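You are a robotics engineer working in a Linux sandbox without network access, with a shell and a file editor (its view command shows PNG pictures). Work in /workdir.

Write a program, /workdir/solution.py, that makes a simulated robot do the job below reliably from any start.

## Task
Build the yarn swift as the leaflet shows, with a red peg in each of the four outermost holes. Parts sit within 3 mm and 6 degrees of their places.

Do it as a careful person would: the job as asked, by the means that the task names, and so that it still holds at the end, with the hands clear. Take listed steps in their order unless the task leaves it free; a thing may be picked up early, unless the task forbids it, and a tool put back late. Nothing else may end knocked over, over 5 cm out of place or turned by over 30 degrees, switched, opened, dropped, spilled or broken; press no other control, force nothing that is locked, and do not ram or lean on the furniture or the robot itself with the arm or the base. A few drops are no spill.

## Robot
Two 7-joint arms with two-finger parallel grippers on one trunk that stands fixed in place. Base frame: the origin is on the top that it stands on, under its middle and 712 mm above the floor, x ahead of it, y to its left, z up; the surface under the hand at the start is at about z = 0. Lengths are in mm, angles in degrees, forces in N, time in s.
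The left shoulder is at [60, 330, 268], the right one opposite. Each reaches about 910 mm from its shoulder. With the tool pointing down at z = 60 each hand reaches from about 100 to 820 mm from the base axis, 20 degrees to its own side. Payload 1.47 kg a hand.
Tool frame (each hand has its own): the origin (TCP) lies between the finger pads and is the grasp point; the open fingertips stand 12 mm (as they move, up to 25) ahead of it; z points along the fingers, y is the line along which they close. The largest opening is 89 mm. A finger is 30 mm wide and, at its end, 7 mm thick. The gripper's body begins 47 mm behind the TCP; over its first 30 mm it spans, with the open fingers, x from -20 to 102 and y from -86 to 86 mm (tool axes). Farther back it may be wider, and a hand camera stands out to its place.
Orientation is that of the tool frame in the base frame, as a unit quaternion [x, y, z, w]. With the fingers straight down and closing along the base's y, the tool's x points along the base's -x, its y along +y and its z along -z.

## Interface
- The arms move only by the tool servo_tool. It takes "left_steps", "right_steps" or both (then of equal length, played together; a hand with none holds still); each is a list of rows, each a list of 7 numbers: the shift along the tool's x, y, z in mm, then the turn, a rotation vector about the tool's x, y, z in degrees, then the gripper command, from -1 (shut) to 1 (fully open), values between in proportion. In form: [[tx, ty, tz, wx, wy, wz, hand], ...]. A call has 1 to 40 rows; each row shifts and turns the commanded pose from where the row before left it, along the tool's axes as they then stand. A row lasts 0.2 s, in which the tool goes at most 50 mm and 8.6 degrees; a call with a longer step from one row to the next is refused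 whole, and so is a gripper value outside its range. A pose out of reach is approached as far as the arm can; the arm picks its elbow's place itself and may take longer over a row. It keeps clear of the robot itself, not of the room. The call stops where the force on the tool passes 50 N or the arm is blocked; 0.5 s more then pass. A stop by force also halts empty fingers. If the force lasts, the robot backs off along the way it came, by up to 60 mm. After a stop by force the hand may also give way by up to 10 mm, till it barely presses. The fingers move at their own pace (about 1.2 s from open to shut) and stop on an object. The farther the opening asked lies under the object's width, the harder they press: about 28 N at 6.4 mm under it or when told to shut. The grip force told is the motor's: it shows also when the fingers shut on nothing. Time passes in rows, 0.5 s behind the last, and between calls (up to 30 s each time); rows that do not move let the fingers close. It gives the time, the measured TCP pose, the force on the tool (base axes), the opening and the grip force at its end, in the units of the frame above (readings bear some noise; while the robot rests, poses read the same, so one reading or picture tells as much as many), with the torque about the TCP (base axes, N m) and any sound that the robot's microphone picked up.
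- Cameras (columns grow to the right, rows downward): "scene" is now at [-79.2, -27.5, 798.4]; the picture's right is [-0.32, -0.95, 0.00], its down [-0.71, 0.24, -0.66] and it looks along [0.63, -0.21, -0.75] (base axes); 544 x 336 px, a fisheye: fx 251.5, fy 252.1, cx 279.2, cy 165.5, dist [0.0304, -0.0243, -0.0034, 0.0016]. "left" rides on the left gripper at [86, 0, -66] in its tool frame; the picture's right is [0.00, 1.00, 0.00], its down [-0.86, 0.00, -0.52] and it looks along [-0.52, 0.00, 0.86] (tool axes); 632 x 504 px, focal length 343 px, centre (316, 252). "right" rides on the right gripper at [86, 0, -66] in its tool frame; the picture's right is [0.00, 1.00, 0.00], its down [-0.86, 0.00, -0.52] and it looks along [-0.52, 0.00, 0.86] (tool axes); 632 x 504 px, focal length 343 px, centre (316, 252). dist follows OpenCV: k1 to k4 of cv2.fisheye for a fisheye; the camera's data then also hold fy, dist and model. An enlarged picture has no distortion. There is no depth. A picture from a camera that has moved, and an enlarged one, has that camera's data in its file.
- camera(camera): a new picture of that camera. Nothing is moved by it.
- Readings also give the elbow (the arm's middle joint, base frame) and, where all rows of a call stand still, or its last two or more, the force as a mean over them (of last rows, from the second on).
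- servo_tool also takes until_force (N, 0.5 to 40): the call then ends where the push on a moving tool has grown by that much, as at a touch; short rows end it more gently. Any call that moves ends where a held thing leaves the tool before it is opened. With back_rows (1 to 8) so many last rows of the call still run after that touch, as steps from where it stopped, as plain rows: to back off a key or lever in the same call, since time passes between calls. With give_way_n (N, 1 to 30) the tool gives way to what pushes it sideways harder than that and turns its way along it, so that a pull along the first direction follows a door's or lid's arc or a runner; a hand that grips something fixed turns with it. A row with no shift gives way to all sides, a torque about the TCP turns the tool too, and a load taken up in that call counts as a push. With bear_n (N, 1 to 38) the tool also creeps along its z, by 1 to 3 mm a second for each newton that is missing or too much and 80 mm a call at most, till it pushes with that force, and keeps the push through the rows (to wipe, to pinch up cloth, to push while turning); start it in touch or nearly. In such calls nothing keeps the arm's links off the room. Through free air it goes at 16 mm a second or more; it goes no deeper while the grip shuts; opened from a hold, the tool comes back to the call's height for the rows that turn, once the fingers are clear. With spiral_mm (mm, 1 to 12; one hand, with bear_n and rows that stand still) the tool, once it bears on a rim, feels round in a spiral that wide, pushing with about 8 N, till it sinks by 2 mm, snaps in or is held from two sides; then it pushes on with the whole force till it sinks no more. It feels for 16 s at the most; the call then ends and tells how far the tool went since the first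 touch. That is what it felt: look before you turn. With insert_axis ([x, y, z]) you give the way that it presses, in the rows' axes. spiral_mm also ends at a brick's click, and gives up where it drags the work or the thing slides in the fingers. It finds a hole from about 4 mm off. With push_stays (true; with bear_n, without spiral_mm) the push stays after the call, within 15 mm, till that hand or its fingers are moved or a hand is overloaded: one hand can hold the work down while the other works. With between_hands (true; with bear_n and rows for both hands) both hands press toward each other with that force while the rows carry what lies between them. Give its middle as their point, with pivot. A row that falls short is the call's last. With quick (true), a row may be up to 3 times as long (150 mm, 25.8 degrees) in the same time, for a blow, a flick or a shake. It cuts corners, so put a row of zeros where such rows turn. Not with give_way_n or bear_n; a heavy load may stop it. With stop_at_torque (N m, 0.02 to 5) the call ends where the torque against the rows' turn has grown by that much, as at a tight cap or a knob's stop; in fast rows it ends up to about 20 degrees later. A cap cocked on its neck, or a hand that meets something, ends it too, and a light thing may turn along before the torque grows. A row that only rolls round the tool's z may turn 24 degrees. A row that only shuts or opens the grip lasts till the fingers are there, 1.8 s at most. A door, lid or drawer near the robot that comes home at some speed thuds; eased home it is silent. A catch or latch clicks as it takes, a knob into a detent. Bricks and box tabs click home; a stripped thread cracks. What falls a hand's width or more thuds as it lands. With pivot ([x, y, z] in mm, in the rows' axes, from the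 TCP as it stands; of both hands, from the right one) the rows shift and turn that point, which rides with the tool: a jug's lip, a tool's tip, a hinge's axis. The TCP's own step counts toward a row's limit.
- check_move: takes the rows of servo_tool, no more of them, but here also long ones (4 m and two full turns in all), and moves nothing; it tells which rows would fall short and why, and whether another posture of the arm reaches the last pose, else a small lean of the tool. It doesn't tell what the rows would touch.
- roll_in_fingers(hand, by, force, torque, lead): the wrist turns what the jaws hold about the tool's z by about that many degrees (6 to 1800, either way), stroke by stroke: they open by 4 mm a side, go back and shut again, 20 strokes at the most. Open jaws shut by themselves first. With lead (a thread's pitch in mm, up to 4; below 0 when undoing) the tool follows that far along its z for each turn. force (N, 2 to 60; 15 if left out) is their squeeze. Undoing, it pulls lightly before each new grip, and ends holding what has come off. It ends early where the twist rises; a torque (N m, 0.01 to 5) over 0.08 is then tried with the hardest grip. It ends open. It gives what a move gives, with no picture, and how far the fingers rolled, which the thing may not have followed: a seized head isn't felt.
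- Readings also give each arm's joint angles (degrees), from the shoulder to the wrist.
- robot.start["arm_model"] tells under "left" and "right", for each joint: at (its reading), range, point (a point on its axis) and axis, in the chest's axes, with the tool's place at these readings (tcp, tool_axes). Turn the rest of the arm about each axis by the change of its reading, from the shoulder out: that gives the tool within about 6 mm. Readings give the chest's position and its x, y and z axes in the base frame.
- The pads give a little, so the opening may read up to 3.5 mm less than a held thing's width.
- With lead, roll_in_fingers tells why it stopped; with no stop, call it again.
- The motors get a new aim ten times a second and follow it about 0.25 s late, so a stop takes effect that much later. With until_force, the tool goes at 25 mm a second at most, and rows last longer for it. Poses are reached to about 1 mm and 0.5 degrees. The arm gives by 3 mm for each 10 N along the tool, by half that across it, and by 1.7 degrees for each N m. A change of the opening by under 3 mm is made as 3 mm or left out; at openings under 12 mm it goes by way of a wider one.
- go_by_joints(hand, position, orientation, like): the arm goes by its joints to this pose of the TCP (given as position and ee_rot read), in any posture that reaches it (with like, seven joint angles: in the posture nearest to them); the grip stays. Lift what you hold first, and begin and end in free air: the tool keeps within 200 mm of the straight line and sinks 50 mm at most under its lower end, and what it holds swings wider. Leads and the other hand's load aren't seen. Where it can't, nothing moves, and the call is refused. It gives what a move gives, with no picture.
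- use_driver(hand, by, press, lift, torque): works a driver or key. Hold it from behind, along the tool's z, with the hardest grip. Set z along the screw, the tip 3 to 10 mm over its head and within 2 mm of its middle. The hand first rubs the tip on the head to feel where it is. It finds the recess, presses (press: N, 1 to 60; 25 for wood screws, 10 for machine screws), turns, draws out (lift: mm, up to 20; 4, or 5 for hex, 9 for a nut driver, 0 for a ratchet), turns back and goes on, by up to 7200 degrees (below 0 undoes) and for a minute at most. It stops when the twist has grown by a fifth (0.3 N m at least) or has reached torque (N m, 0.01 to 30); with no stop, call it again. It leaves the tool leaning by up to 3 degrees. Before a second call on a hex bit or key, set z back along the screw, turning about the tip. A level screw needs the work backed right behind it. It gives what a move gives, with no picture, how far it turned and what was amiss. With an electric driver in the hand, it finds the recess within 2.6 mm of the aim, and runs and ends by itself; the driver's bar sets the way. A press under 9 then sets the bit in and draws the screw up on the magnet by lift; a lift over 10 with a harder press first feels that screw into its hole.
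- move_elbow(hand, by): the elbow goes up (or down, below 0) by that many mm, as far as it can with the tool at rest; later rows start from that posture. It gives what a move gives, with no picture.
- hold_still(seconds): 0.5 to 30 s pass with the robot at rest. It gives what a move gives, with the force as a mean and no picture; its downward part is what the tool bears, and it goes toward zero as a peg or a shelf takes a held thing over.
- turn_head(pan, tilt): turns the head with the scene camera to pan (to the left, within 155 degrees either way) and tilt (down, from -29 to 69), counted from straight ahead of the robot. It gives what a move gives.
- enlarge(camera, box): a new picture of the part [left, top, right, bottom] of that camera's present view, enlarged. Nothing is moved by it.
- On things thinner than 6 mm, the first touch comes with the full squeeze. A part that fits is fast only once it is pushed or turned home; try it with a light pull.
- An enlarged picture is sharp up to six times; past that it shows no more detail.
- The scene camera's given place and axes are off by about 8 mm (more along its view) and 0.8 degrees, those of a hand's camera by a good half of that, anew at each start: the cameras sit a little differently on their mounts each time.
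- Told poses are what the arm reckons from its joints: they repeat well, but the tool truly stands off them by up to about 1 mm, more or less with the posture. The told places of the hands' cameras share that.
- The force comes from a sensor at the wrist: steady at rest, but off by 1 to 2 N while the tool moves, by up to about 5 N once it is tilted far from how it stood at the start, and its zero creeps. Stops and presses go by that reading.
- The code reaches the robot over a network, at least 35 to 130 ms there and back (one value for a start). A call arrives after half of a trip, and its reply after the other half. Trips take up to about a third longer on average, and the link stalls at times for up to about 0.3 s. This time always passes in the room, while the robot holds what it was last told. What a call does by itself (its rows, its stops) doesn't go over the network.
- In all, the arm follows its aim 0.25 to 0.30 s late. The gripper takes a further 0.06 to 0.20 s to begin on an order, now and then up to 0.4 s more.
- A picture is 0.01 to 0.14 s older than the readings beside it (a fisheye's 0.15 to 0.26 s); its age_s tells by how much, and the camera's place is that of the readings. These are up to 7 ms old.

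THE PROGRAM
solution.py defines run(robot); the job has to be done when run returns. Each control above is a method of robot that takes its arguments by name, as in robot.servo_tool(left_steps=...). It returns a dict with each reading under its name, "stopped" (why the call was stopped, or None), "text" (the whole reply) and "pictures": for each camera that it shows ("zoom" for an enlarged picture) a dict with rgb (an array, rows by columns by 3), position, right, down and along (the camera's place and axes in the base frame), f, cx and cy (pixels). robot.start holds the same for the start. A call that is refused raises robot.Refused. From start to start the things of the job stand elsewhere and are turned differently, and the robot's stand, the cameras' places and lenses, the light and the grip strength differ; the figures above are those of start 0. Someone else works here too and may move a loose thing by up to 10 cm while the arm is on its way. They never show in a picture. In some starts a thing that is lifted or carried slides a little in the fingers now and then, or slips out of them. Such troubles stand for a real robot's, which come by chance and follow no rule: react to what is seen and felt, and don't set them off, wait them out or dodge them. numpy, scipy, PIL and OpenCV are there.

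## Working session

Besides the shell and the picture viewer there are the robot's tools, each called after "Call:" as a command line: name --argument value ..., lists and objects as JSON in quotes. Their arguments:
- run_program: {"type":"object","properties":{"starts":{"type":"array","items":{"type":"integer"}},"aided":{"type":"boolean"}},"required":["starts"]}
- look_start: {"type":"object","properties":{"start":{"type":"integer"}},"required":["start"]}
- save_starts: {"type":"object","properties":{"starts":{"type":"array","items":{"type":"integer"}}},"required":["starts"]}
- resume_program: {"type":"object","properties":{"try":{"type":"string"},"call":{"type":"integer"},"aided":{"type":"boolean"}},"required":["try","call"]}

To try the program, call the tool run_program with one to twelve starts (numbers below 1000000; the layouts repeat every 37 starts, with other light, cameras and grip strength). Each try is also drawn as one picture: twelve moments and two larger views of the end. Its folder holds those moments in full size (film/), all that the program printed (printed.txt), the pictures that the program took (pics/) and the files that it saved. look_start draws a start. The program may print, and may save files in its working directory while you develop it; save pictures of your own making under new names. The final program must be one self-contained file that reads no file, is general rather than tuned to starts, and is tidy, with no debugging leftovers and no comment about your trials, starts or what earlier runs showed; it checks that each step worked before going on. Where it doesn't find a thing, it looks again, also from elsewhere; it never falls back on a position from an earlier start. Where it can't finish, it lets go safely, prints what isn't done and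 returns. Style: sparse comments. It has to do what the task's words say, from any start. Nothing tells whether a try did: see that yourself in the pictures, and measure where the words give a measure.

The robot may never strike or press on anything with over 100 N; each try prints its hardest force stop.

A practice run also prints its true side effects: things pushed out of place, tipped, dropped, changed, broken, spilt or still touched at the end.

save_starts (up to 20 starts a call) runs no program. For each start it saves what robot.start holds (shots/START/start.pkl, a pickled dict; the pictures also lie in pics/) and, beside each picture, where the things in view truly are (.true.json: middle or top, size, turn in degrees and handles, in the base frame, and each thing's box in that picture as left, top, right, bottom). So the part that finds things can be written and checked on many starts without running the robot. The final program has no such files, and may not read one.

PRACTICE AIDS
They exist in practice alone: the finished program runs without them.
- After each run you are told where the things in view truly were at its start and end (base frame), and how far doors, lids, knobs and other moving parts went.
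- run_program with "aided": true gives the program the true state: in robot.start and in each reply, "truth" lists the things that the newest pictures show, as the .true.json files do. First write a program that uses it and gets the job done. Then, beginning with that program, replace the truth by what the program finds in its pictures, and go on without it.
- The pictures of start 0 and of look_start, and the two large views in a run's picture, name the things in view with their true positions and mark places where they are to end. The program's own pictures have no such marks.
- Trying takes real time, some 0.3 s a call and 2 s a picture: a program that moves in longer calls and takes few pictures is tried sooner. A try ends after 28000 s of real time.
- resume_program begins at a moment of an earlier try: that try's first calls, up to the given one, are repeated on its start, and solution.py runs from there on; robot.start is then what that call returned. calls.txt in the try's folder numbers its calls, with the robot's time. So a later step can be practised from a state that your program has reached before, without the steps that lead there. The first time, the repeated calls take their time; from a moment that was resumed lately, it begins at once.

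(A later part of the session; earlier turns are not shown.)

```bash
cd /workdir && cat src/f_bench.py
```

```text
# ---------------------------------------------------------------- the bench

ENOUGH, SURE = 0.58, 0.78  # of a shape's edges borne out: for it to count as seen, beyond doubt


class Part:
    def __init__(self, name, shape, pose=None):
        self.name, self.shape, self.pose = name, shape, pose

    @property
    def solids(self):
        return [] if self.pose is None else [s.moved(self.pose) for s in self.shape.solids]

    @property
    def centre(self):
        return self.pose[:3, 3]


def level(pose):
    return shift(*pose[:3, 3]) @ turn(z=heading(pose[:, 0]))


class Seat:
    """A place for a part: on which other part, how placed on that, and how far it slides in."""

    def __init__(self, shape, base, offset, depth=0, beside=()):
        self.shape, self.base, self.offset, self.depth = shape, base, offset, depth
        self.beside = list(beside)

    def turned(self, symmetry):
        return Seat(self.shape, self.base, self.offset @ symmetry, self.depth, self.beside)

    @property
    def pose(self):
        if self.base is None:
            return self.offset
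        return None if self.base.pose is None else level(self.base.pose) @ self.offset

    def is_near(self, part, across=8.0, along=100.0, tilt=20.0):
        if part.shape is not self.shape or part.pose is None or self.pose is None:
            return False
        off = inv(self.pose if self.base is None else self.base.pose @ self.offset) @ part.pose
        upright = abs(off[2, 2]) if self.shape is COLLAR else off[2, 2]
        return norm(off[:2, 3]) < across and abs(off[2, 3]) < along \
            and upright > np.cos(np.radians(tilt))

    def holds(self, part):
        return self.is_near(part, 4.0, 2.5, 5.0) and (self.shape.is_round or abs(
            wrap(heading(part.pose[:, 0]) - heading(self.pose[:, 0]), 180)) < 10)


def loose_play(shape):
    """How far a searched pose may be off, in mm and degrees."""
    return 3, 3, 2, 3, 3, 0 if shape.is_round else 2


def is_green(tones):
    return (tones[..., 0] < -0.13) & (tones[..., 1] < -0.05) & (tones[..., 1] > -0.4)


def table_grid(pitch):
    x, y = np.meshgrid(np.arange(0, 520, pitch), np.arange(-1000, 1000, pitch))
    return np.stack([x, y, np.full(x.shape, MAT_TOP)], -1)


def largest_patch(mask):
    mask = cv2.morphologyEx(mask.astype(np.uint8), cv2.MORPH_OPEN, np.ones((3, 3)))
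    count, labels = cv2.connectedComponents(cv2.dilate(mask, np.ones((15, 15))))
    return (labels == np.bincount(labels.ravel(), mask.ravel(), count).argmax()) & (mask > 0)


def mat_from_head(robot):
    """Roughly where the green mat lies."""
    grid = table_grid(5)
    for pan in (0, -35, 35):
        robot.turn_head(pan=pan, tilt=62)
        robot.hold_still(seconds=0.5)
        picture = robot.camera(camera="scene")["pictures"]["scene"]
        axes = np.array([picture[k] for k in ("right", "down", "along")])
        rays = (grid - picture["position"]) @ axes.T
        off_axis = np.arctan2(norm(rays[..., :2]), rays[..., 2])[..., None]
        pixels = unit(rays[..., :2]) * off_axis * picture["f"] + (picture["cx"], picture["cy"])
        rgb = cv2.blur(np.asarray(picture["rgb"], np.float32), (3, 3))
        mat = largest_patch(is_green(log_tones(cv2.remap(rgb, np.float32(pixels), None,
                                                         cv2.INTER_LINEAR))))
        if mat.sum() > 800:
            return grid[mat]
    raise Trouble("the green mat is not in sight")


def mat_in_views(views):
    """The pose that covers most green, and the share of the mat that is seen green there."""
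    grid, found = table_grid(4), []
    for yaw in range(-10, 11):
        turned = shift(265) @ turn(z=yaw) @ shift(-265)
        green = np.zeros(grid.shape[:2], bool)
        for view in views:
            pixels = np.float32(view.project(apply(turned, grid)))
            green |= is_green(cv2.remap(view.tones, pixels, None, cv2.INTER_NEAREST))
        share = cv2.blur(cv2.blur(np.float32(green), (71, 191)), (5, 5))
        centre = apply(turned, grid.reshape(-1, 3)[share.argmax()])
        found.append((shift(*centre[:2]) @ turn(z=yaw), share.max()))
    return max(found, key=lambda result: result[1])


class Bench:
    """What is known of the things on the table, and the means to look at them and move there."""

    def __init__(self, robot):
        self.robot, self.arm, self.held = robot, None, None
        self.parts, self.stack, self.holes = [], [], []
        self.helping = []  # the other hand's solids, while it is over the mat
        self.false_finds, self.setbacks = [], 0

    def start(self):
        readings = dict(self.robot.start)
        arms = [Arm(self.robot, name, readings) for name in ("left", "right")]
        patch = mat_from_head(self.robot)
        side = np.sign(patch[:, 1].mean())
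        self.arm, self.idle = arms if side > 0 else arms[::-1]
        inner_end = side * np.percentile(side * patch[:, 1], 0.5)
        self.board = shift(np.percentile(patch[:, 0], 99) - 138, inner_end + side * 380)
        note('head', self.board[:3, 3])  #D
        self.park_idle_arm(-side)
        self.furnish()
        self.arm.move([lifted(self.arm.pose, max(0, 330 - self.arm.pose[2, 3]))])
        for _ in range(3):
            views = self.survey()
            self.board, share = mat_in_views(views)
            note('mat', untwist(self.board), share)  #D
            self.furnish()
            if share > 0.65 and self.calibrate(views):
                break
        else:
            raise Trouble("the board could not be measured")
        tones = np.vstack([view.tones[is_green(view.tones)] for view in views])
        self.tint = np.median(tones, 0)
        self.list_parts()
        self.take_stock(views)

    def list_parts(self):
        self.foot = foot = Part("bottom foot", BOTTOM_FOOT, self.board @ JIG)
        self.spindle = Part("spindle", SPINDLE, self.board @ SPINDLE_STAND)
        plain, teal = Part("plain arm", PLAIN_ARM), Part("teal arm", TEAL_ARM)
        self.parts = [foot, Part("cross foot", CROSS_FOOT), self.spindle, Part("collar", COLLAR),
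                      plain, teal] + [Part("peg", PEG, self.board @ at) for at in PEG_STANDS]
        self.stack = [Seat(CROSS_FOOT, foot, turn(z=90), 24),
                      Seat(SPINDLE, foot, shift(z=36), 20),
                      Seat(COLLAR, foot, shift(z=23), 68),
                      Seat(PLAIN_ARM, foot, shift(z=43) @ turn(z=45), 46),
                      Seat(TEAL_ARM, plain, turn(z=90), 46)]
        self.holes = [Seat(PEG, bar, shift(side * PEG_HOLES[-1], 0, 40), 15)
                      for bar in (plain, teal) for side in (-1, 1)]

    def park_idle_arm(self, side):
        idle = self.idle
        y = side * max(abs(idle.base[1]), side * self.board[1, 3] + 650)
        spot = np.array([340.0, y, 330.0])
        away = idle.to_polar(idle.pose)
        away[1], away[2] = min(away[1], 480), max(away[2], 300)
        away = idle.from_polar(away)
        self.parked = tool_pose(spot, heading(spot - idle.base))
        idle.move([away] + idle.sweep(away, self.parked)[::2])

    def furnish(self):
        """The things that stay put: table and mat, stands, leaflet, walls, the robot itself."""
        def on_board(solids):
            return [solid.moved(self.board) for solid in solids]

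        self.ground = [box((-1500, 1500), (-1500, 1500), (-200, 0))]
        self.ground += on_board([box((-140, 140), (-380, 380), (-100, MAT_TOP))])
        self.stands = [Seat(PEG, None, self.board @ at, 15) for at in PEG_STANDS]
        self.stands.append(Seat(SPINDLE, None, self.board @ SPINDLE_STAND, 22))
        self.blocks = on_board(
            [Solid(shift(*stand[:2, 3], 14), (12, 12, 8)) for stand in PEG_STANDS] +
            [Solid(shift(*SPINDLE_STAND[:2, 3], 17), (13, 13, 11))] +
            [box((-6, 46), (s * 98, s * 117), (6, 16)) for s in (-1, 1)])
        self.fixtures = on_board([Solid(shift(145) @ turn(y=28) @ shift(8, 0, 152), (8, 213, 152))])
        self.fixtures += [post(-15, 0, 50, (0, 90)), post(-25, 0, 50, (90, 800))]
        self.keep_out = on_board([box((270, 600), (-1500, 1500), (170, 900)),
                                  box((370, 600), (-1500, 1500), (0, 900)),
                                  box((240, 600), (-212, 212), (0, 120)),
                                  box((-600, 600), (890, 1200), (0, 900))])
        self.keep_out.append(post(-10, 0, 61, (0, 95)))
        for x, y, _ in (self.arm.base, self.idle.base):
            self.fixtures += [post(x, y, 63, (0, 12)), post(x, y, 47, (0, 330))]
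            self.keep_out += [post(x, y, 69, (0, 330)),
                              box((x - 150, x + 80), (y - 35, y + 35), (34, 90))]
        if self.idle.pose[2, 3] < 400:
            self.keep_out.append(box((-300, 105), (-90, 90), (-500, 15)).moved(self.idle.pose))

    def things(self, *but):
        return self.blocks + [s for part in self.parts if part not in but for s in part.solids]

    def hiding(self, *but):
        return self.things(*but) + self.fixtures + self.helping

    def obstacles(self, *but):
        return self.things(*but) + self.fixtures + self.keep_out

    def route(self, start, end, points, solids, floor=0.0):
        """Up, round the arm's base and down again, no higher than leaves room."""
        lowest = max(start[2, 3], floor)
        untouched = [solid for solid in solids if is_clear([start], points, [solid], 0.0)]
        for margin, rise in itertools.product((15, 7), (0, 20, 45, 75, 110, 160, 220)):
            a = lifted(start, lowest + rise - start[2, 3])
            b = lifted(end, max(0, lowest + rise - end[2, 3]))
            if not (is_clear(column(start, a[2, 3] - start[2, 3]), points, untouched, 0.0)
                    and is_clear(column(end, b[2, 3] - end[2, 3]), points, solids, 1.0)):
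                continue
            for lag, bulge in itertools.product((0, 35, -35), (0, 40, -40, 90, -90, -170)):
                sweep = self.arm.sweep(a, b, bulge, lag)
                steps = np.arange(len(sweep))
                margins = np.minimum(margin, 2 + 5 * np.minimum(steps, steps[::-1]))
                if is_clear(sweep, points, solids + self.ground, margins) and (
                        bulge == lag == 0 or np.isfinite(max(map(self.arm.strain, sweep[1:-1])))):
                    return sweep[::2] + [end]
        return None

    def free_route(self, end, opening):
        start = self.arm.pose
        floor = 200 if norm(start[:2, 3] - end[:2, 3]) > 60 else 0
        return self.route(start, end, hand_points(opening), self.obstacles() + self.helping, floor)

    def go(self, end):
        """Takes the empty hand to a pose; tells whether there was a way."""
        if not np.isfinite(self.arm.strain(end)):
            return False
        path = self.free_route(end, self.arm.opening)
        if not path or not self.arm.can_follow(path):
            note('no way', untwist(end), bool(path))  #D
            return False
        self.arm.move(path)
        return True

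    def survey(self, x=115, spin=None, span=330):
        """Views from above along the board; with a spin, from the side."""
        spots = [apply(self.board, (x, y, 330)) for y in np.linspace(-span, span, 3 + span // 200)]
        if self.arm.pose[1, 3] > self.board[1, 3]:
            spots.reverse()
        self.arm.set_fingers(89)
        views = [self.arm.look() for spot in spots
                 if self.go(tool_pose(spot, heading(spot - self.arm.base) + spin if spin else 0))]
        if not views:
            raise Trouble("the hand can't get to where it sees the board")
        return views

    def calibrate(self, views):
        """Finds the camera's mount error and the board from the mat's outline and grid."""
        views, error = list(views), self.arm.mount_error
        for y, spin in ((60, 110), (0, 0), (-60, -110)):
            spot = apply(self.board, (40, y, 200))
            if self.go(tool_pose(spot, heading(spot - self.arm.base) + spin)):
                if not spin:
                    self.arm.raise_elbow()
                views.append(self.arm.look())
        outline = [(MAT_EDGE, np.eye(4)), (BOTTOM_FOOT, JIG)] + [(PEG, p) for p in PEG_STANDS]

        def refine(guess, shapes, reaches):
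            def layout(x):
                error[:] = (guess + x)[:6]
                board = self.board @ twist((guess + x)[6:])
                return [(view, shape, board @ at, ()) for view in views for shape, at in shapes]
            return guess + adjust(layout, (3, 3, 8, 0.5, 0.5, 0.5, 8, 8, 0, 0, 0, 1), reaches)

        for _ in range(3):
            x = refine(np.zeros(12), outline, (22, 10, 4, 1.5))
            x = refine(x, [(MAT_GRID, np.eye(4))], (1.5, 1.5))
            board = self.board @ twist(x[6:])
            shares = [support([(view, MAT_GRID, board, ())]) for view in views]
            rim = support([(view, MAT_EDGE, board, ()) for view in views])
            note('cal', x, untwist(board), np.array(shares), '%.2f' % rim)  #D
            if sorted(shares)[1] > 0.3 and rim > 0.3:
                self.board = board
                self.furnish()
                return True
        return False

    def follow_board(self, views):
        """The board lies loose: if it was pushed, all that is on it is looked for further on."""
        board, others = self.board, self.hiding()
        for shape, reaches in ((MAT_EDGE, (20, 8, 3, 1)), (MAT_GRID, (1.5, 1.5))):
            share, motion = fit([(shape, board, others)], views, board, (6, 6, 0, 0, 0, 1), reaches)
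            board = motion @ board
        note('board', '%.2f' % share, moved(self.board, board))  #D
        if share > 0.35:
            for part in self.parts:
                if part.pose is not None:
                    part.pose = board @ inv(self.board) @ part.pose
            self.board = board
            self.furnish()

    def fits(self, part, guesses, views, sigma=None, pivot=None):
        """The support and the pose found near each guess, the best first."""
        shape, others = part.shape, self.hiding(part)
        sigma = sigma or ((3, 3, 1.5, 1.5, 1.5, 0) if shape.is_round else (3, 3, 1.5, 0.7, 1, 2))
        found = []
        for guess in guesses:
            share, motion = fit([(shape, guess, others)], views,
                                guess if pivot is None else pivot, sigma)
            found.append((share, motion @ guess))
        return sorted(found, key=lambda result: -result[0])

    def locate(self, part, guesses, views, sigma=None, pivot=None, least=ENOUGH):
        """Takes the pose near the guesses that the views bear out best; gives its support, or 0."""
        for share, pose in self.fits(part, guesses, views, sigma, pivot)[:1]:
            note('locate' if share > least else 'MISS', part.name, [v.id for v in views], len(guesses), '%.2f' % share, moved(guesses[0] if part.pose is None else part.pose, pose), truth(part, pose))  #D
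            if share > least:
                part.pose = pose
                return share
        return 0.0

    def track(self, part, views):
        return part.pose is not None and self.locate(part, [part.pose], views)

    def inspect(self, part, guess):
        """Looks from near by whether a part lies as guessed."""
        arm, centre, views = self.arm, guess[:3, 3], []
        offset = (centre - arm.base) * (1, 1, 0)
        spot = arm.base + unit(offset) * np.clip(norm(offset), 220, 620) + 200 * UP
        spot[0] = min(spot[0], self.board[0, 3] + 115)
        for spin in (45, -45, 0, 110, -110):
            if len(views) < 2 and self.go(tool_pose(spot, heading(spot - arm.base) + spin)):
                views.append(arm.zoom(arm.look(), centre, part.shape.half.max() + 25))
        return views and self.locate(part, [guess, guess @ turn(x=180)], views,
                                     loose_play(part.shape), least=0.68)

    def find(self, part, views):
        """Searches the views for a part: first where it belongs, then however it may lie."""
        shape = part.shape
        seats = [seat for seat in self.stack + self.holes + self.stands
                 if seat.shape is shape and seat.pose is not None
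                 and not any(map(seat.is_near, self.parts))]
        if self.locate(part, [seat.pose for seat in seats], views):
            return
        twins = [solid for other in self.parts if other.shape.colour == shape.colour
                 for solid in other.solids]
        evidence = [Evidence(view, shape.colour, self.tint, self.things(), self.fixtures + twins)
                    for view in views]
        corners = np.array([(-90, -650), (600, 650)]) + (0, self.board[1, 3])
        guesses = search(shape, evidence, *corners)
        if shape is not COLLAR:
            guesses += [guess @ turn(x=180) for guess in guesses]
        if shape is SPINDLE:
            guesses += search_by_top(shape, evidence, *corners)
        bearers = self.hiding() + self.ground
        found = [(share, pose) for share, pose in self.fits(part, guesses, views, loose_play(shape))
                 if share > 0.35 and not is_clear([pose], shape.body, bearers, 8)
                 and is_clear([pose], np.zeros((1, 3)), self.keep_out, -10)]
        for _ in range(min(3, len(found))):
            share, pose = max(((share - self.doubt(shape, pose), pose) for share, pose in found),
                              key=lambda result: result[0])
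            note('find', part.name, len(guesses), '%.2f' % share, truth(part, pose))  #D
            if share > SURE and shape is not SPINDLE:
                part.pose = pose
            if part.pose is not None or share < 0.2 or self.inspect(part, pose):
                return
            self.false_finds.append((shape, pose))

    def doubt(self, shape, pose):
        return 0.3 * any(other is shape and norm(place[:3, 3] - pose[:3, 3]) < 8
                         for other, place in self.false_finds)

    def forget(self, part):
        self.false_finds.append((part.shape, part.pose))
        part.pose = None

    def is_filled(self, seat):
        return any(seat.holds(part) for part in self.parts if part is not self.held)

    def steps_done(self):
        return max((n for n, seat in enumerate(self.stack, 1) if self.is_filled(seat)), default=0)

    def built_parts(self):
        pegs = [part for part in self.parts
                if part is not self.held and any(hole.holds(part) for hole in self.holes)]
        return self.parts[:self.steps_done() + 1] + pegs

    def loose_parts(self):
        built = self.built_parts()
        return [part for part in self.parts if part not in built]

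    def take_stock(self, views):
        """Measures all parts anew. Those built in under the arms may be hidden, but can't leave."""
        self.follow_board(views)
        done = self.steps_done()
        captive = self.parts[:min(done + 1, 4)] if done else []
        lost = [part for part in self.parts if not self.track(part, views) and part not in captive]
        for part in lost:
            part.pose = None
        for part in lost:
            self.find(part, views)
```

```bash
cd /workdir && cat src/g_handle.py
```

```text
# ---------------------------------------------------------------- handling

HOVER = 30
FINGER_ROOM = ((24, 8), (12, 6), (12, 3), (7, 1.5))  # spare opening and margin, the best first

Plan = namedtuple("Plan", "grip width spare way_out seat")


def is_upright(pose):
    return abs(pose[2, 2]) > 0.7


def grips(part):
    """Ways to hold a part as it lies: cost, tool pose and the width between the fingers."""
    shape, axes = part.shape, part.pose[:3, :3]
    leans = (0, 15, 30, -15, -30)

    def pinch(origin, along, yaw, pitch, width, depth):
        corner = np.clip(pitch / 3, -15, 15)
        rise = (15 - abs(corner)) * abs(np.sin(np.radians(pitch)))
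        return (origin @ tool_pose((along, 0, rise - depth), yaw, pitch)
                @ shift(-corner, 0, -finger_reach(width)))

    if shape.is_round and abs(axes[2, 2]) > 0.5:
        origin = part.pose @ turn(x=0 if axes[2, 2] > 0 else 180)
        width = 2 * shape.half[0]
        for yaw, pitch in itertools.product(range(0, 360, 15), leans):
            if shape is COLLAR:
                yield abs(pitch) / 8, pinch(origin, 0, yaw, pitch, width, 7), width
            else:
                yield abs(pitch) / 8, origin @ tool_pose((0, 0, 33), yaw, pitch), width
        if abs(axes[2, 2]) > 0.9:
            return
    if shape.is_round:
        along, across = axes[:, 2], unit(np.cross(UP, axes[:, 2]))
        width, height = 2 * shape.half[0], shape.half[0]
        spots = (0,) if shape is COLLAR else (26, *range(-40, 47, 6))
        leans, gaps = leans + (-60,) * (shape is COLLAR), (1.5, height - 2.5)
    else:
        k = 1 if abs(axes[2, 1]) < abs(axes[2, 2]) else 2
        along, across = axes[:, 0], axes[:, k] * np.sign(np.cross(axes[:, 0], axes[:, k])[2])
        width, height = 2 * shape.half[k], shape.half[3 - k]
        spots = [side * (shape.half[1] + d) for d in range(23, int(0.7 * shape.half[0]), 15)
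                 for side in (-1, 1)]
        gaps = (2.5, 6, height)
    origin = frame(np.column_stack([along, across, np.cross(along, across)]), part.centre)
    for spot, yaw, pitch, gap in itertools.product(spots, (0, 180), leans, gaps):
        if shape is PEG:
            width = 2 * np.interp(spot + np.arange(-15, 16), *shape.profile.T[::-1]).max()
        yield (abs(pitch) / 6 + abs(abs(spot) - abs(spots[0])) / 8 + gap / 2,
               pinch(origin, spot, yaw, pitch, width, height - gap), width)


def alike(shape):
    """The turns after which a shape looks the same."""
    flips = (0, 180) if shape is COLLAR else (0,)
    return [turn(z=spin) @ turn(x=flip)
            for spin in range(0, 360, 15 if shape.is_round else 180) for flip in flips]


class Handler(Bench):
    """Takes parts and puts them into seats."""

    def load(self, part, grip, width, sag=15):
        """The hand and the part in it, also where it would be after sliding down."""
        body = apply(inv(grip), part.shape.body)
        return np.vstack([hand_points(width), body, body[::3] + sag * Z])

    def puts(self, grip, seats):
        """For a grip: cost and seat of each way round in which the part can be put down."""
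        for rank, seat in enumerate(seats):
            pose = seat.pose
            for symmetry in alike(seat.shape):
                put = pose @ symmetry @ grip
                if angle(put[:3, 2], -UP) < 33 and abs(put[2, 1]) < 0.15:
                    cost = rank / 2 + self.arm.strain(put) + 20 * abs(put[2, 1])
                    if np.isfinite(cost):
                        yield cost, seat.turned(symmetry)

    def has_room(self, part, seat, grip, width):
        return is_clear(column(seat.pose @ grip, seat.depth + HOVER), hand_points(width + 12),
                        self.obstacles(part) + self.ground + seat.beside, 0.5)

    def way_out(self, part, pick, width):
        """Shifts that free a part: upward, and aside first if anything is over it."""
        body, load = part.shape.body, self.load(part, inv(part.pose) @ pick, width, 0)
        things, fixed = self.things(part), self.fixtures + self.keep_out
        rise = 25 + next((z for z in range(5, 120, 5)
                          if is_clear([lifted(part.pose, z)], body, things + self.ground, 2)), 5)
        if any(seat.is_near(part) for seat in self.stack + self.holes + self.stands):
            return [shift(z=rise)]
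        up = column(lifted(pick, 10), 150)
        if is_clear(up, load, fixed, 5) and is_clear(up, load, things, -1.5):
            return [shift(z=rise)]
        for margin, distance, slope, direction in itertools.product(
                (1, -2), (15, 30, 60, 100), (0, 0.6), range(0, 360, 30)):
            aside = apply(turn(z=direction), (1, 0, slope)) * distance
            slide = [shift(*aside * t + 4 * UP) @ pick for t in np.linspace(0.3, 1, 6)]
            if (is_clear(slide, load, things + fixed, margin)
                    and is_clear(column(lifted(slide[-1], 10), 150), load, things + fixed, 5)
                    and np.isfinite(self.arm.strain(slide[-1]))):
                return [shift(z=4), shift(*aside + 4 * UP), shift(*aside + rise * UP)]
        return None

    def picks(self, part):
        """Cost, tool pose, width and spare opening of each grip that has room."""
        solids = self.obstacles(part) + self.helping
        for cost, pick, width in grips(part):
            cost += self.arm.strain(pick) + 3 * max(0, self.setbacks - 1) * RANDOM.random()
            if np.isfinite(cost) and is_clear([pick], hand_points(width), self.ground, 0):
                way_in = [backed(pick, distance) for distance in range(0, 81, 16)]
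                for cramp, (spare, margin) in enumerate(FINGER_ROOM):
                    if is_clear(way_in, hand_points(width + spare), solids, margin):
                        yield cost + 1.5 * cramp, pick, width, spare
                        break

    def plan(self, part, seats):
        """A grip and a seat such that the arm can take the part and put it there."""
        arm, picks, options = self.arm, list(self.picks(part)), []
        for n, (cost, pick, _, _) in enumerate(picks):
            grip, spin = inv(part.pose) @ pick, arm.to_polar(pick)[3]
            for put_cost, seat in self.puts(grip, seats):
                spinning = abs(arm.to_polar(seat.pose @ grip)[3] - spin) / 150
                options.append((cost + put_cost + spinning, n, seat))
        failures = np.zeros(len(picks))
        for total, n, seat in sorted(options, key=lambda option: option[0]):
            _, pick, width, spare = picks[n]
            grip = inv(part.pose) @ pick
            if failures[n] >= 4 or not self.has_room(part, seat, grip, width):
                continue
            way_out = self.way_out(part, pick, width)
            approach = way_out and self.free_route(backed(pick, 80), width + spare)
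            carry = approach and self.route(way_out[-1] @ pick,
                                            lifted(seat.pose @ grip, seat.depth + HOVER),
                                            self.load(part, grip, width), self.obstacles(part))
            if carry and arm.can_follow(approach, [pick], carry, [seat.pose @ grip]):
                note('plan', part.name, '%.1f' % total, failures.sum(), spare, way_out[-1][:3, 3], arm.to_polar(pick), arm.to_polar(seat.pose @ grip), 'z %.0f' % carry[0][2, 3])  #D
                return Plan(grip, width, spare, way_out, seat)
            failures[n] += 1 if approach and arm.can_follow(approach, [pick]) else 4
            if np.count_nonzero(failures) > 30:
                break
        note('no plan', part.name, len(picks), len(options), failures.sum())  #D
        return None

    def take(self, part, plan):
        arm, views = self.arm, []
        arm.set_fingers(plan.width + plan.spare)
        if not self.go(backed(part.pose @ plan.grip, 80)):
            raise Trouble(f"there is no way to the {part.name}")
        doubtful = not part.shape.is_round or part.shape is SPINDLE and not is_upright(part.pose)
        for distance in (40, 0):
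            views.append(arm.look())
            views.append(arm.zoom(views[-1], part.centre, 55))
            if not (self.locate(part, [part.pose], views)
                    and support([(views[-2], part.shape, part.pose, self.hiding(part))]) > 0.5
                    or self.helping):
                self.forget(part)
                raise Trouble(f"the {part.name} isn't where it was seen")
            pick, top = part.pose @ plan.grip, part.pose[:, 2]
            if doubtful and not distance and not self.helping:
                self.locate(part, [part.pose, part.pose @ turn(x=180)], views[1::2])
                if top @ part.pose[:, 2] < 0:
                    raise Trouble(f"the {part.name} lies the other way up")
            arm.move([backed(pick, distance + 38), backed(pick, distance)], stride=5, touch=6)
            if arm.pose[2, 3] > pick[2, 3] + distance + 3:
                raise Trouble(f"the fingers met something above the {part.name}")
        arm.shut(plan.width)
        note('shut', arm.opening, plan.width, moved(part.pose @ plan.grip, arm.pose))  #D
        self.held, self.width, self.in_hand = part, arm.opening, inv(arm.pose) @ part.pose
        self.in_hand[1, 3] = 0
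        self.dismiss_helper()
        arm.move([step @ arm.pose for step in plan.way_out], stride=10)
        self.close_look(None, apply(arm.pose, self.in_hand[:3, 3]))

    def is_holding(self):
        return self.held is not None and self.arm.opening > self.width - 8

    def measure_held(self, views):
        """Sees how the part sits in the fingers, in which it may have slid or swung."""
        part, tool = self.held, self.arm.pose
        if not self.is_holding():
            raise Trouble(f"the {part.name} slipped out of the fingers")
        pads = tool @ shift(z=finger_reach(self.width) - 10)
        play = 1.5 if part.shape.is_round else 0.4
        sigma = (3, 0.5, 3, play, 4, play)
        part.pose = tool @ self.in_hand
        slid = [shift(z=-drop) @ pads @ turn(y=swing) @ inv(pads) @ part.pose
                for drop in (0, 7, 14, 21, 28, -7) for swing in range(-28, 29, 7)]
        share = self.locate(part, [part.pose], views, sigma, pads)
        if share < SURE and not (self.locate(part, slid + [part.pose], views, sigma, pads) or share):
            raise Trouble(f"the {part.name} can't be made out in the fingers")
        self.in_hand = inv(tool) @ part.pose

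    def measure_swift(self, base, views):
        """Measures the feet, then the arms, which turn and rock; tells whether the base is seen."""
        built = self.built_parts()
        stages = [(built[:2], built, (1, 1, 0.5, 0, 0, 0.3)),
                  (built[4:], built[4:], (1.5, 1.5, 0.3, 1, 1, 1.5))]
        if base in built[4:] and len(built) > 5:
            bar = [base] + [peg for peg in built[6:] if abs(apply(inv(base.pose), peg.centre)[1]) < 30]
            stages.append((bar, bar, (0.5, 0.5, 0.3, 0.5, 2, 0.5)))
        for group, movers, sigma in stages:
            if group:
                items = [(part.shape, part.pose, self.hiding(part)) for part in group]
                share, motion = fit(items, views, level(group[0].pose), sigma)
                note('swift', group[0].name, len(group), '%.2f' % share, moved(group[0].pose, motion @ group[0].pose), truth(group[0], motion @ group[0].pose))  #D
                for part in movers if share > ENOUGH else ():
                    part.pose = motion @ part.pose
        return share > ENOUGH

    def close_look(self, base, point):
        """Measures the held part and its base in the same pictures; tells if the base was seen."""
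        view = self.arm.look()
        views = [view, self.arm.zoom(view, point, 55)]
        self.measure_held(views)
        return base is None or self.measure_swift(base, views)

    def carry(self, seat):
        part, grip = self.held, inv(self.in_hand)
        path = self.route(self.arm.pose, lifted(seat.pose @ grip, seat.depth + HOVER),
                          self.load(part, grip, self.width), self.obstacles(part))
        if not path or not self.arm.can_follow(path, [seat.pose @ grip]):
            return False
        self.arm.move(path, stride=30)
        return True

    def align(self, seat):
        """Brings the held part to just above the mouth of its seat."""
        part, arm = self.held, self.arm
        bottom = -Z * part.shape.half[2]
        for attempt in range(6):
            if not self.close_look(seat.base, apply(seat.pose, bottom) + UP * (seat.depth + 15)):
                raise Trouble("the swift isn't as it was seen")
            goal = lifted(seat.pose, seat.depth + 4)
            if seat.base and part.shape in (COLLAR, PLAIN_ARM, TEAL_ARM):
                goal[:2, 3] = apply(self.spindle.pose, Z * SPINDLE.half[2])[:2]
            error = apply(goal, bottom) - apply(part.pose, bottom)
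            askew = norm(untwist(goal @ inv(part.pose))[3:])
            note('align', error, '%.1f' % askew)  #D
            if norm(error[:2]) < 0.5 + 0.1 * attempt and abs(error[2]) < 1.5 and askew < 1.2:
                return
            if not self.has_room(part, seat, inv(self.in_hand), self.width - 6):
                raise Trouble(f"the {part.name} sits too far askew in the fingers")
            target = goal @ inv(self.in_hand)
            if arm.move([lifted(target, max(6, -error[2])), target], stride=4, touch=8):
                arm.move([lifted(arm.pose, 15)], stride=8)

    def start_peg(self, seat):
        """Works a peg's tip into its hole in a slow zigzag; tells whether it is in.

        The arms tip at the least push, and a tipped arm that springs back throws out its pegs.
        """
        peg, arm = self.held, self.arm
        start, sway = arm.pose, 1.6 * seat.base.pose[:3, 0]
        depths = np.arange(1.5, peg.centre[2] - seat.pose[2, 3] - 8, 0.42)
        path = [shift(*sway * (-1) ** n - depth * UP) @ start for n, depth in enumerate(depths)]
        touched = arm.move(path + [lifted(start, -depths[-1] - 0.5)], stride=1.5, touch=5)
        seen = self.close_look(seat.base, seat.pose[:3, 3] - 20 * UP)
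        tip = apply(inv(seat.base.pose @ seat.offset) @ peg.pose, -PEG.half[2] * Z)
        note('started', touched, tip + 46 * Z, untwist(inv(seat.pose) @ peg.pose))  #D
        return seen and not touched and norm(tip[:2]) < 1.4

    def lower(self, seat):
        """Lowers the held part until it rests; tells whether it went into its seat."""
        part, arm = self.held, self.arm
        if seat.base and part.shape is PEG:
            if not self.start_peg(seat):
                return False
            end = lifted(arm.pose, seat.pose[2, 3] - part.centre[2] - 0.5)
        else:
            end = shift(*self.true_place(seat)[:3, 3] - 1.5 * UP - part.centre) @ arm.pose
        touched = arm.move([end], stride=1.5 if part.shape is PEG else 2, touch=5)
        for way in (X, -X, Y, -Y, 2 * X, -2 * X, 2 * Y, -2 * Y):
            left = arm.pose[2, 3] - end[2, 3]
            if not touched or left < 3.5 or not seat.depth:
                break
            aside = shift(*seat.pose[:3, :3] @ way * 0.8) @ end
            touched = arm.move([lifted(aside, left), lifted(aside, left - 3), end], stride=2, touch=7)
        seen = self.close_look(seat.base, seat.pose[:3, 3] - UP * part.shape.half[2] / 2)
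        note('lowered', touched, arm.pose[:3, 3] - end[:3, 3], untwist(inv(seat.pose) @ part.pose))  #D
        return seen and seat.is_near(part, 4, 5)

    def true_place(self, seat):
        """A seat's pose if the spindle stands straight and the arms lie as in the leaflet."""
        if seat.base is None:
            return seat.pose
        hub = level(self.foot.pose)
        base = inv(hub) @ seat.base.pose
        return hub @ shift(z=base[2, 3]) @ turn(z=45 * round(heading(base[:, 0]) / 45)) @ seat.offset

    def straighten(self, seat):
        """Draws the seated part, and with it the spindle and the arms, to its true place."""
        part, arm = self.held, self.arm
        for _ in range(3):
            place = self.true_place(seat)
            error = (place[:3, 3] - part.centre) * (1, 1, 0)
            swing = 0 if part.shape.is_round else wrap(heading(place[:, 0]) - heading(part.pose[:, 0]))
            target = shift(*part.centre + error) @ turn(z=swing) @ shift(*-part.centre) @ arm.pose
            note('straighten', error, '%.2f' % swing)  #D
            if norm(error) < 1 and abs(swing) < 0.3 or not is_clear(
                    [target], hand_points(self.width + 12), self.fixtures + self.keep_out, 1):
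                return
            arm.move([target], stride=2, touch=4)
            if norm(error) > 4:
                hub = shift(*seat.base.centre)
                before, after = (heading(p - seat.base.centre) for p in (part.centre, place[:3, 3]))
                for other in self.built_parts()[4:]:
                    other.pose = hub @ turn(z=after - before) @ inv(hub) @ other.pose
            self.close_look(seat.base, place[:3, 3])

    def release(self):
        part, self.held = self.held, None
        self.arm.set_fingers(self.arm.opening + 12)
        self.arm.move([lifted(self.arm.pose, 60)], stride=15)
        return part

    def insert(self, seat):
        """Puts the part that hovers over its seat into it, and sees that it stays there."""
        part, arm = self.held, self.arm
        for _ in range(3):
            self.align(seat)
            above = lifted(arm.pose, 5)
            if self.lower(seat):
                break
            arm.move([above], stride=2)
        else:
            raise Trouble(f"the {part.name} doesn't go in")
        if seat.base and part.shape is not CROSS_FOOT:
            self.straighten(seat)
        self.release()
        view = arm.look()
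        views = [view, arm.zoom(view, part.centre, 60)]
        if seat.base:
            self.measure_swift(seat.base, views)
        if not self.locate(part, [seat.pose], views):
            part.pose = None
            raise Trouble(f"the {part.name} isn't where it was put")
        if seat.base and part.shape in (COLLAR, PLAIN_ARM):
            self.track(self.spindle, views)

    def fetch(self, part, plan):
        self.take(part, plan)
        if not self.carry(plan.seat):
            raise Trouble(f"there is no way for the {part.name}")

    def transfer(self, part, seats):
        """Moves a part into one of the seats; tells whether there was a way to try."""
        plan = self.plan(part, seats)
        if plan:
            self.fetch(part, plan)
            self.insert(plan.seat)
            self.arm.raise_elbow()
        return plan is not None

    def station(self, roll=0, radius=555, height=230, lean=90):
        """Where the other hand holds a part: level, and pointing along the mat."""
        azimuth = -65 * np.sign(self.idle.base[1])
        return self.idle.from_polar((azimuth, radius, height, 0, 0, -lean)) @ turn(z=roll)

    def helper_path(self):
        midway = self.station(0, 400, 300, 45)
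        return (self.idle.sweep(self.parked, midway)[::2]
                + self.idle.sweep(midway, self.station(0, 510))[::2])

    def dismiss_helper(self):
        if self.helping:
            helper, self.helping = self.idle, []
            helper.set_fingers(50)
            helper.move([helper.pose @ shift(z=-45)], stride=15)
            helper.move(self.helper_path()[::-1])

    def hand_over(self, seat, before, after):
        """Gives the hovering part to the other hand, which then rolls it over."""
        part, arm, helper = self.held, self.arm, self.idle
        self.close_look(None, seat.pose[:3, 3] + HOVER * UP)
        if not self.has_room(part, seat, inv(self.in_hand), self.width - 6):
            raise Trouble(f"the {part.name} sits too far askew in the fingers")
        arm.move([seat.pose @ inv(self.in_hand)], stride=10)
        self.helping = hand_solids(self.station(after), 25)
        helper.set_fingers(50)
        helper.move(self.helper_path() + [self.station(before, 510)])
        helper.move([self.station(before)], stride=5, touch=10)
        helper.shut(2 * part.shape.half.min())
        self.release()
        arm.move([lifted(arm.pose, 70)])
        helper.move([self.station(0), self.station(after)])
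        part.pose = self.station(after) @ inv(self.station(before)) @ seat.pose

    def turn_over(self, part):
        """Leaves a part right way up in the other hand; tells whether there was a way to try."""
        is_pin = part.shape in (PEG, SPINDLE)
        upright = level(self.station() @ turn(y=-90)) @ (
            shift(12, 0, 28) if is_pin else shift(part.shape.half[0] - 10))
        for before, after in itertools.permutations((0, 90, -90), 2):
            if part.shape is not COLLAR and is_pin == (after == 0):
                offered = self.station(before) @ inv(self.station(after)) @ upright
                plan = self.plan(part, [Seat(part.shape, None, offered, 0,
                                             hand_solids(self.station(before), 50))])
                if plan:
                    self.fetch(part, plan)
                    self.hand_over(plan.seat, before, after)
                    return True
        return False
```

```bash
cd /workdir && cat src/h_job.py src/z_run.py; cat lg.sh ev.sh; cat dev/recorder.py; ls dev
```

```text
# ---------------------------------------------------------------- the job

class Job(Handler):
    def open_seats(self):
        """The seats that are to be filled next; of the holes, the farthest from the pegs first."""
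        done, pegs = self.steps_done(), self.stands[0].pose[:3, 3]
        return self.stack[done:done + 1] or sorted(
            (hole for hole in self.holes if not self.is_filled(hole)),
            key=lambda hole: -norm(hole.pose[:3, 3] - pegs))

    def room_for(self, seat):
        """The space that has to be free for a seat; for a bar, down to the mat."""
        pose = seat.pose if seat.base is self.foot or self.steps_done() > 3 else (
            self.stack[3].pose @ seat.offset)
        l, w, h = seat.shape.half
        return box((-l, l), (-w, w), (-h + 8 if seat.shape.is_round else -60, 100)).moved(pose)

    def free_stands(self, part):
        return [stand for stand in self.stands if stand.shape is part.shape
                and not any(stand.is_near(other) for other in self.parts if other is not self.held)]

    def free_spots(self, part):
        """Seats where a part can lie out of the way with the same side up, the best first."""
        shape, up = part.shape, part.pose[2, :3]
        if shape in (PEG, SPINDLE) and is_upright(part.pose):
            return self.free_stands(part)
        if shape.is_round:
            rest = turn(y=0 if is_upright(part.pose) else 90)
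        else:
            rest = turn(x=90 * round(heading(up[::-1]) / 90))
        body = apply(rest, shape.body)
        places = np.array([shift(x, y) @ turn(z=yaw) for x in range(-110, 111, 22)
                           for y in range(-520, 521, 26) for yaw in range(0, 360, 30)])
        points = apply(places, body[::len(body) // 50 | 1])
        over_mat = (np.abs(points[..., :2]) < (150, 390)).all(-1).mean(1)
        places[:, 2, 3] = MAT_TOP * (over_mat > 0) - body[:, 2].min()
        poses = self.board @ places @ rest
        points = apply(poses, shape.body[::len(body) // 50 | 1])
        taken = self.obstacles(part) + [self.room_for(seat) for seat in self.stack]
        room = np.min([solid.distance(points).min(1) for solid in taken], 0)
        reach = norm(poses[:, :3, 3] - self.arm.base)
        scores = (np.minimum(room, 70 if shape.is_round else 45)
                  - norm(poses[:, :3, 3] - part.centre) / 25
                  - np.maximum(0, np.maximum(240 - reach, reach - 600)) / 2)
        scores[(room < 10) | (over_mat > 0) & (over_mat < 0.8)] = -np.inf
        spots = []
        while len(spots) < 16 and np.isfinite(scores.max()):
            best = scores.argmax()
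            spots.append(Seat(shape, None, poses[best]))
            scores[norm(points - points[best]).max(1) < 50] = -np.inf
        return spots

    def set_aside(self, part):
        note('set aside', part.name)  #D
        return self.transfer(part, self.free_spots(part))

    def clear_round(self, solids, margin, but):
        """Sets aside a loose part that lies within the margin of the solids, if there is one."""
        return any(self.set_aside(other) for other in self.loose_parts()
                   if other is not but and other.pose is not None
                   and not any(seat.is_near(other) for seat in self.stands + self.holes)
                   and not is_clear([other.pose], other.shape.body, solids, margin))

    def hunt(self, part):
        """Looks for a part from other sides, and beyond the ends of the board."""
        for x, spin, span in ((115, None, 600), (-10, 75, 450), (-10, -75, 450), (115, None, 250)):
            self.take_stock(self.survey(x, spin, span))
            if part.pose is not None:
                return True
        return False

    def fill(self, seats):
        """Does one thing toward filling one of the seats; tells whether there was any to do."""
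        def urgency(part):
            return (part.pose is None, not any(seat.is_near(part) for seat in seats),
                    any(stand.is_near(part) for stand in self.stands))

        for part in sorted((p for p in self.loose_parts() if p.shape is seats[0].shape), key=urgency):
            note('=====', part.name)  #D
            if part.pose is None:
                return self.hunt(part)
            room = [self.room_for(seats[0])]
            if (self.clear_round(room, 4, part)
                    or self.transfer(part, seats)
                    or self.turn_over(part) and (self.transfer(part, seats) or self.set_aside(part))
                    or self.clear_round(part.solids, 40, part)
                    or self.clear_round(room, 30, part)
                    or self.set_aside(part)):
                return True
        return False

    def set_down(self):
        """Puts the held part back in a stand or on a free spot."""
        self.close_look(None, apply(self.arm.pose, self.in_hand[:3, 3]))
        part, grip = self.held, inv(self.in_hand)
        for _, seat in sorted(self.puts(grip, self.free_spots(part)), key=lambda put: put[0])[:60]:
            if self.has_room(part, seat, grip, self.width) and self.carry(seat):
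                return self.insert(seat)

    def free_hand(self):
        """Lets go of whatever is held, gently, and takes the hand up."""
        arm = self.arm
        with suppress(Trouble):
            self.dismiss_helper()
        with suppress(Trouble):
            if self.is_holding():
                self.set_down()
        with suppress(Trouble):
            if self.is_holding():
                arm.move([lifted(arm.pose, 25 - arm.pose[2, 3])], stride=4, touch=3)
        self.held = None
        if arm.grip_command == -1:
            arm.set_fingers(arm.opening + 12)
        for _ in range(2):
            with suppress(Trouble):
                arm.move([lifted(arm.pose, max(0, 220 - arm.pose[2, 3]))], stride=20)
                arm.raise_elbow()
                return

    def build(self):
        """Works until a fresh look shows all seats filled, or nothing more can be tried."""
        fresh, record = True, 0
        while self.setbacks < 10:
            seats = self.open_seats()
            if len(self.built_parts()) > record:
                record, self.setbacks = len(self.built_parts()), 0
            else:
                self.setbacks += 1
            try:
                if seats and self.fill(seats):
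                    fresh = False
                    continue
                if fresh:
                    return
            except Trouble as trouble:
                print(f"Looking again: {trouble}")
                note('TROUBLE', trouble)  #D
            self.free_hand()
            self.take_stock(self.survey())
            fresh = True
        raise Trouble("too many attempts have failed")

    def undone(self):
        return [part.name for part in self.loose_parts()] if self.parts else ["all parts"]


def run(robot):
    job = Job(robot)
    try:
        job.start()
        job.build()
        missing = job.undone()
    except (Trouble, robot.Refused) as trouble:
        print(f"Stopped: {trouble}")
        if job.parts:
            job.free_hand()
        missing = job.undone() + ["the last check"]
    print(f"Not done: {', '.join(missing)}." if missing else "The yarn swift is built.")
#!/bin/bash
# compact log view: lg.sh RUN [from-regex] [lines]
sed -n "/${2:-.}/,\$p" runs/$1/log.txt | sed -E -e 's/\.0([], ])/\1/g' -e 's/  +/ /g' -e 's/\[ /[/g' -e 's/ \]/]/g' -e 's/the force on the tool changed by as much as was asked; the commanded pose now lies on the row.s line, as far along as the tool got/TOUCH/' -e 's/stopped in row ([0-9]+) \((left|right) hand\):/r\1/' -e 's/the held thing left the tool;[^[]*/LEFT THE TOOL /' -e 's/, / /g' | cut -c1-${W:-190} | head -${3:-60}
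#!/bin/bash
# events only: ev.sh RUN [from-regex] [lines]
W=${W:-160} ./lg.sh $1 "${2:-=====}" 5000 | grep -E "plan |set aside|TROUBLE|find |LEFT|limit|CRASH|real |no way|thud|MISS|\] [0-9][0-9]+ 0\.|DROP" | awk '{k=$3 $4; if (k==p) n++; else {if(n>1) print "   (x" n+1 ")"; n=0}; if (n<2) print; p=k}' | head -${3:-40}


# ================================================================ development only
import pickle, time, traceback
np.set_printoptions(precision=1, suppress=True, linewidth=200)
_LOG = open('log.txt', 'w')
_REC = open('views.pkl', 'wb')
_S = dict(truth={}, n=0, job=None, calls=0, t=0)
_NAMES = {'cross foot': 'swift cross foot', 'collar': 'swift collar', 'plain arm': 'plain swift arm', 'teal arm': 'teal swift arm',
          'peg': 'swift peg', 'spindle': 'swift spindle', 'bottom foot': 'swift bottom foot'}
def note(*a):
    print('[%d %.0f]' % (_S['calls'], _S['t']), *a, file=_LOG, flush=True)
def moved(a, b):
    return np.r_[b[:3, 3] - a[:3, 3], untwist(b @ inv(a))[3:]]
def truth(part, pose):
    c = [t for t in _S['truth'] or [] if t['name'] == _NAMES[part.name]]
    if not c or pose is None: return ''
    t = min(c, key=lambda t: norm(pose[:3, 3] - t['centre']))
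    return 'T %s %s/%s e%s' % (t['centre'], t['yaw'], t['tilt'], np.round(pose[:3, 3] - t['centre'], 1))
class _Robot:
    def __init__(s, r): s._r = r; s.start = r.start; s.Refused = r.Refused
    def __getattr__(s, name):
        f = getattr(s._r, name)
        def call(**kw):
            _S['calls'] += 1
            r = f(**kw)
            _S['t'] = r.get('t', _S['t'])
            if name == 'camera': _S['truth'] = r.get('truth')
            if name == 'check_move':
                if 'fall short' in r['text']: note('   .check', r['text'][:150])
            elif r.get('stopped') or r.get('heard') or 'out of reach' in r['text'] and name != 'move_elbow':
                h = _S['job'].arm.name if _S['job'].arm else 'right'
                note('   .%s' % name, r.get('stopped'), r.get('heard', ''), 'OUT OF REACH' * ('out of reach' in r['text']), r.get(h + '_position'), r.get(h + '_contact_force'), r.get(h + '_opening'))
            return r
        return call
_view = Arm.view
def _rec_view(self, picture):
    v = _view(self, picture); v.id = _S['n']; _S['n'] += 1
    j = _S['job']
    pickle.dump(dict(id=v.id, png=cv2.imencode('.png', v.rgb, [cv2.IMWRITE_PNG_COMPRESSION, 1])[1], pic={k: x for k, x in picture.items() if k != 'rgb'},
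                     tool=self.pose, opening=self.opening, mount=self.mount_error.copy(), truth=_S['truth'], tint=getattr(j, 'tint', None), board=j.board,
                     parts=[(p.name, p.pose) for p in j.parts], held=j.parts.index(j.held) if j.held else None, in_hand=getattr(j, 'in_hand', None), arm=self.name,
                     readings={k: x for k, x in self.readings.items() if k not in ('pictures', 'truth', 'text')}), _REC)
    _REC.flush()
    return v
Arm.view = _rec_view
_init = Job.__init__
def _job_init(self, robot):
    _init(self, robot); _S['job'] = self
Job.__init__ = _job_init
_run = run
def run(robot):
    t0, c0 = time.time(), time.process_time()
    try:
        _run(_Robot(robot))
    except Exception:
        note('CRASH', traceback.format_exc()); print('CRASH', traceback.format_exc()[-200:])
    note('real %.0f cpu %.0f pictures %d' % (time.time() - t0, time.process_time() - c0, _S['n']))
cal1.py
col.py
common.py
dim.py
dim2.py
ed.py
mini.py
mkstate.py
o1.py
p.py
q.py
recorder.py
show.py
state.py
t_cal.py
t_lin.py
t_search.py
tr.py
v.py
x_cycle.py
x_drop.py
x_hand.py
x_k.py
x_over.py
x_rub.py
```

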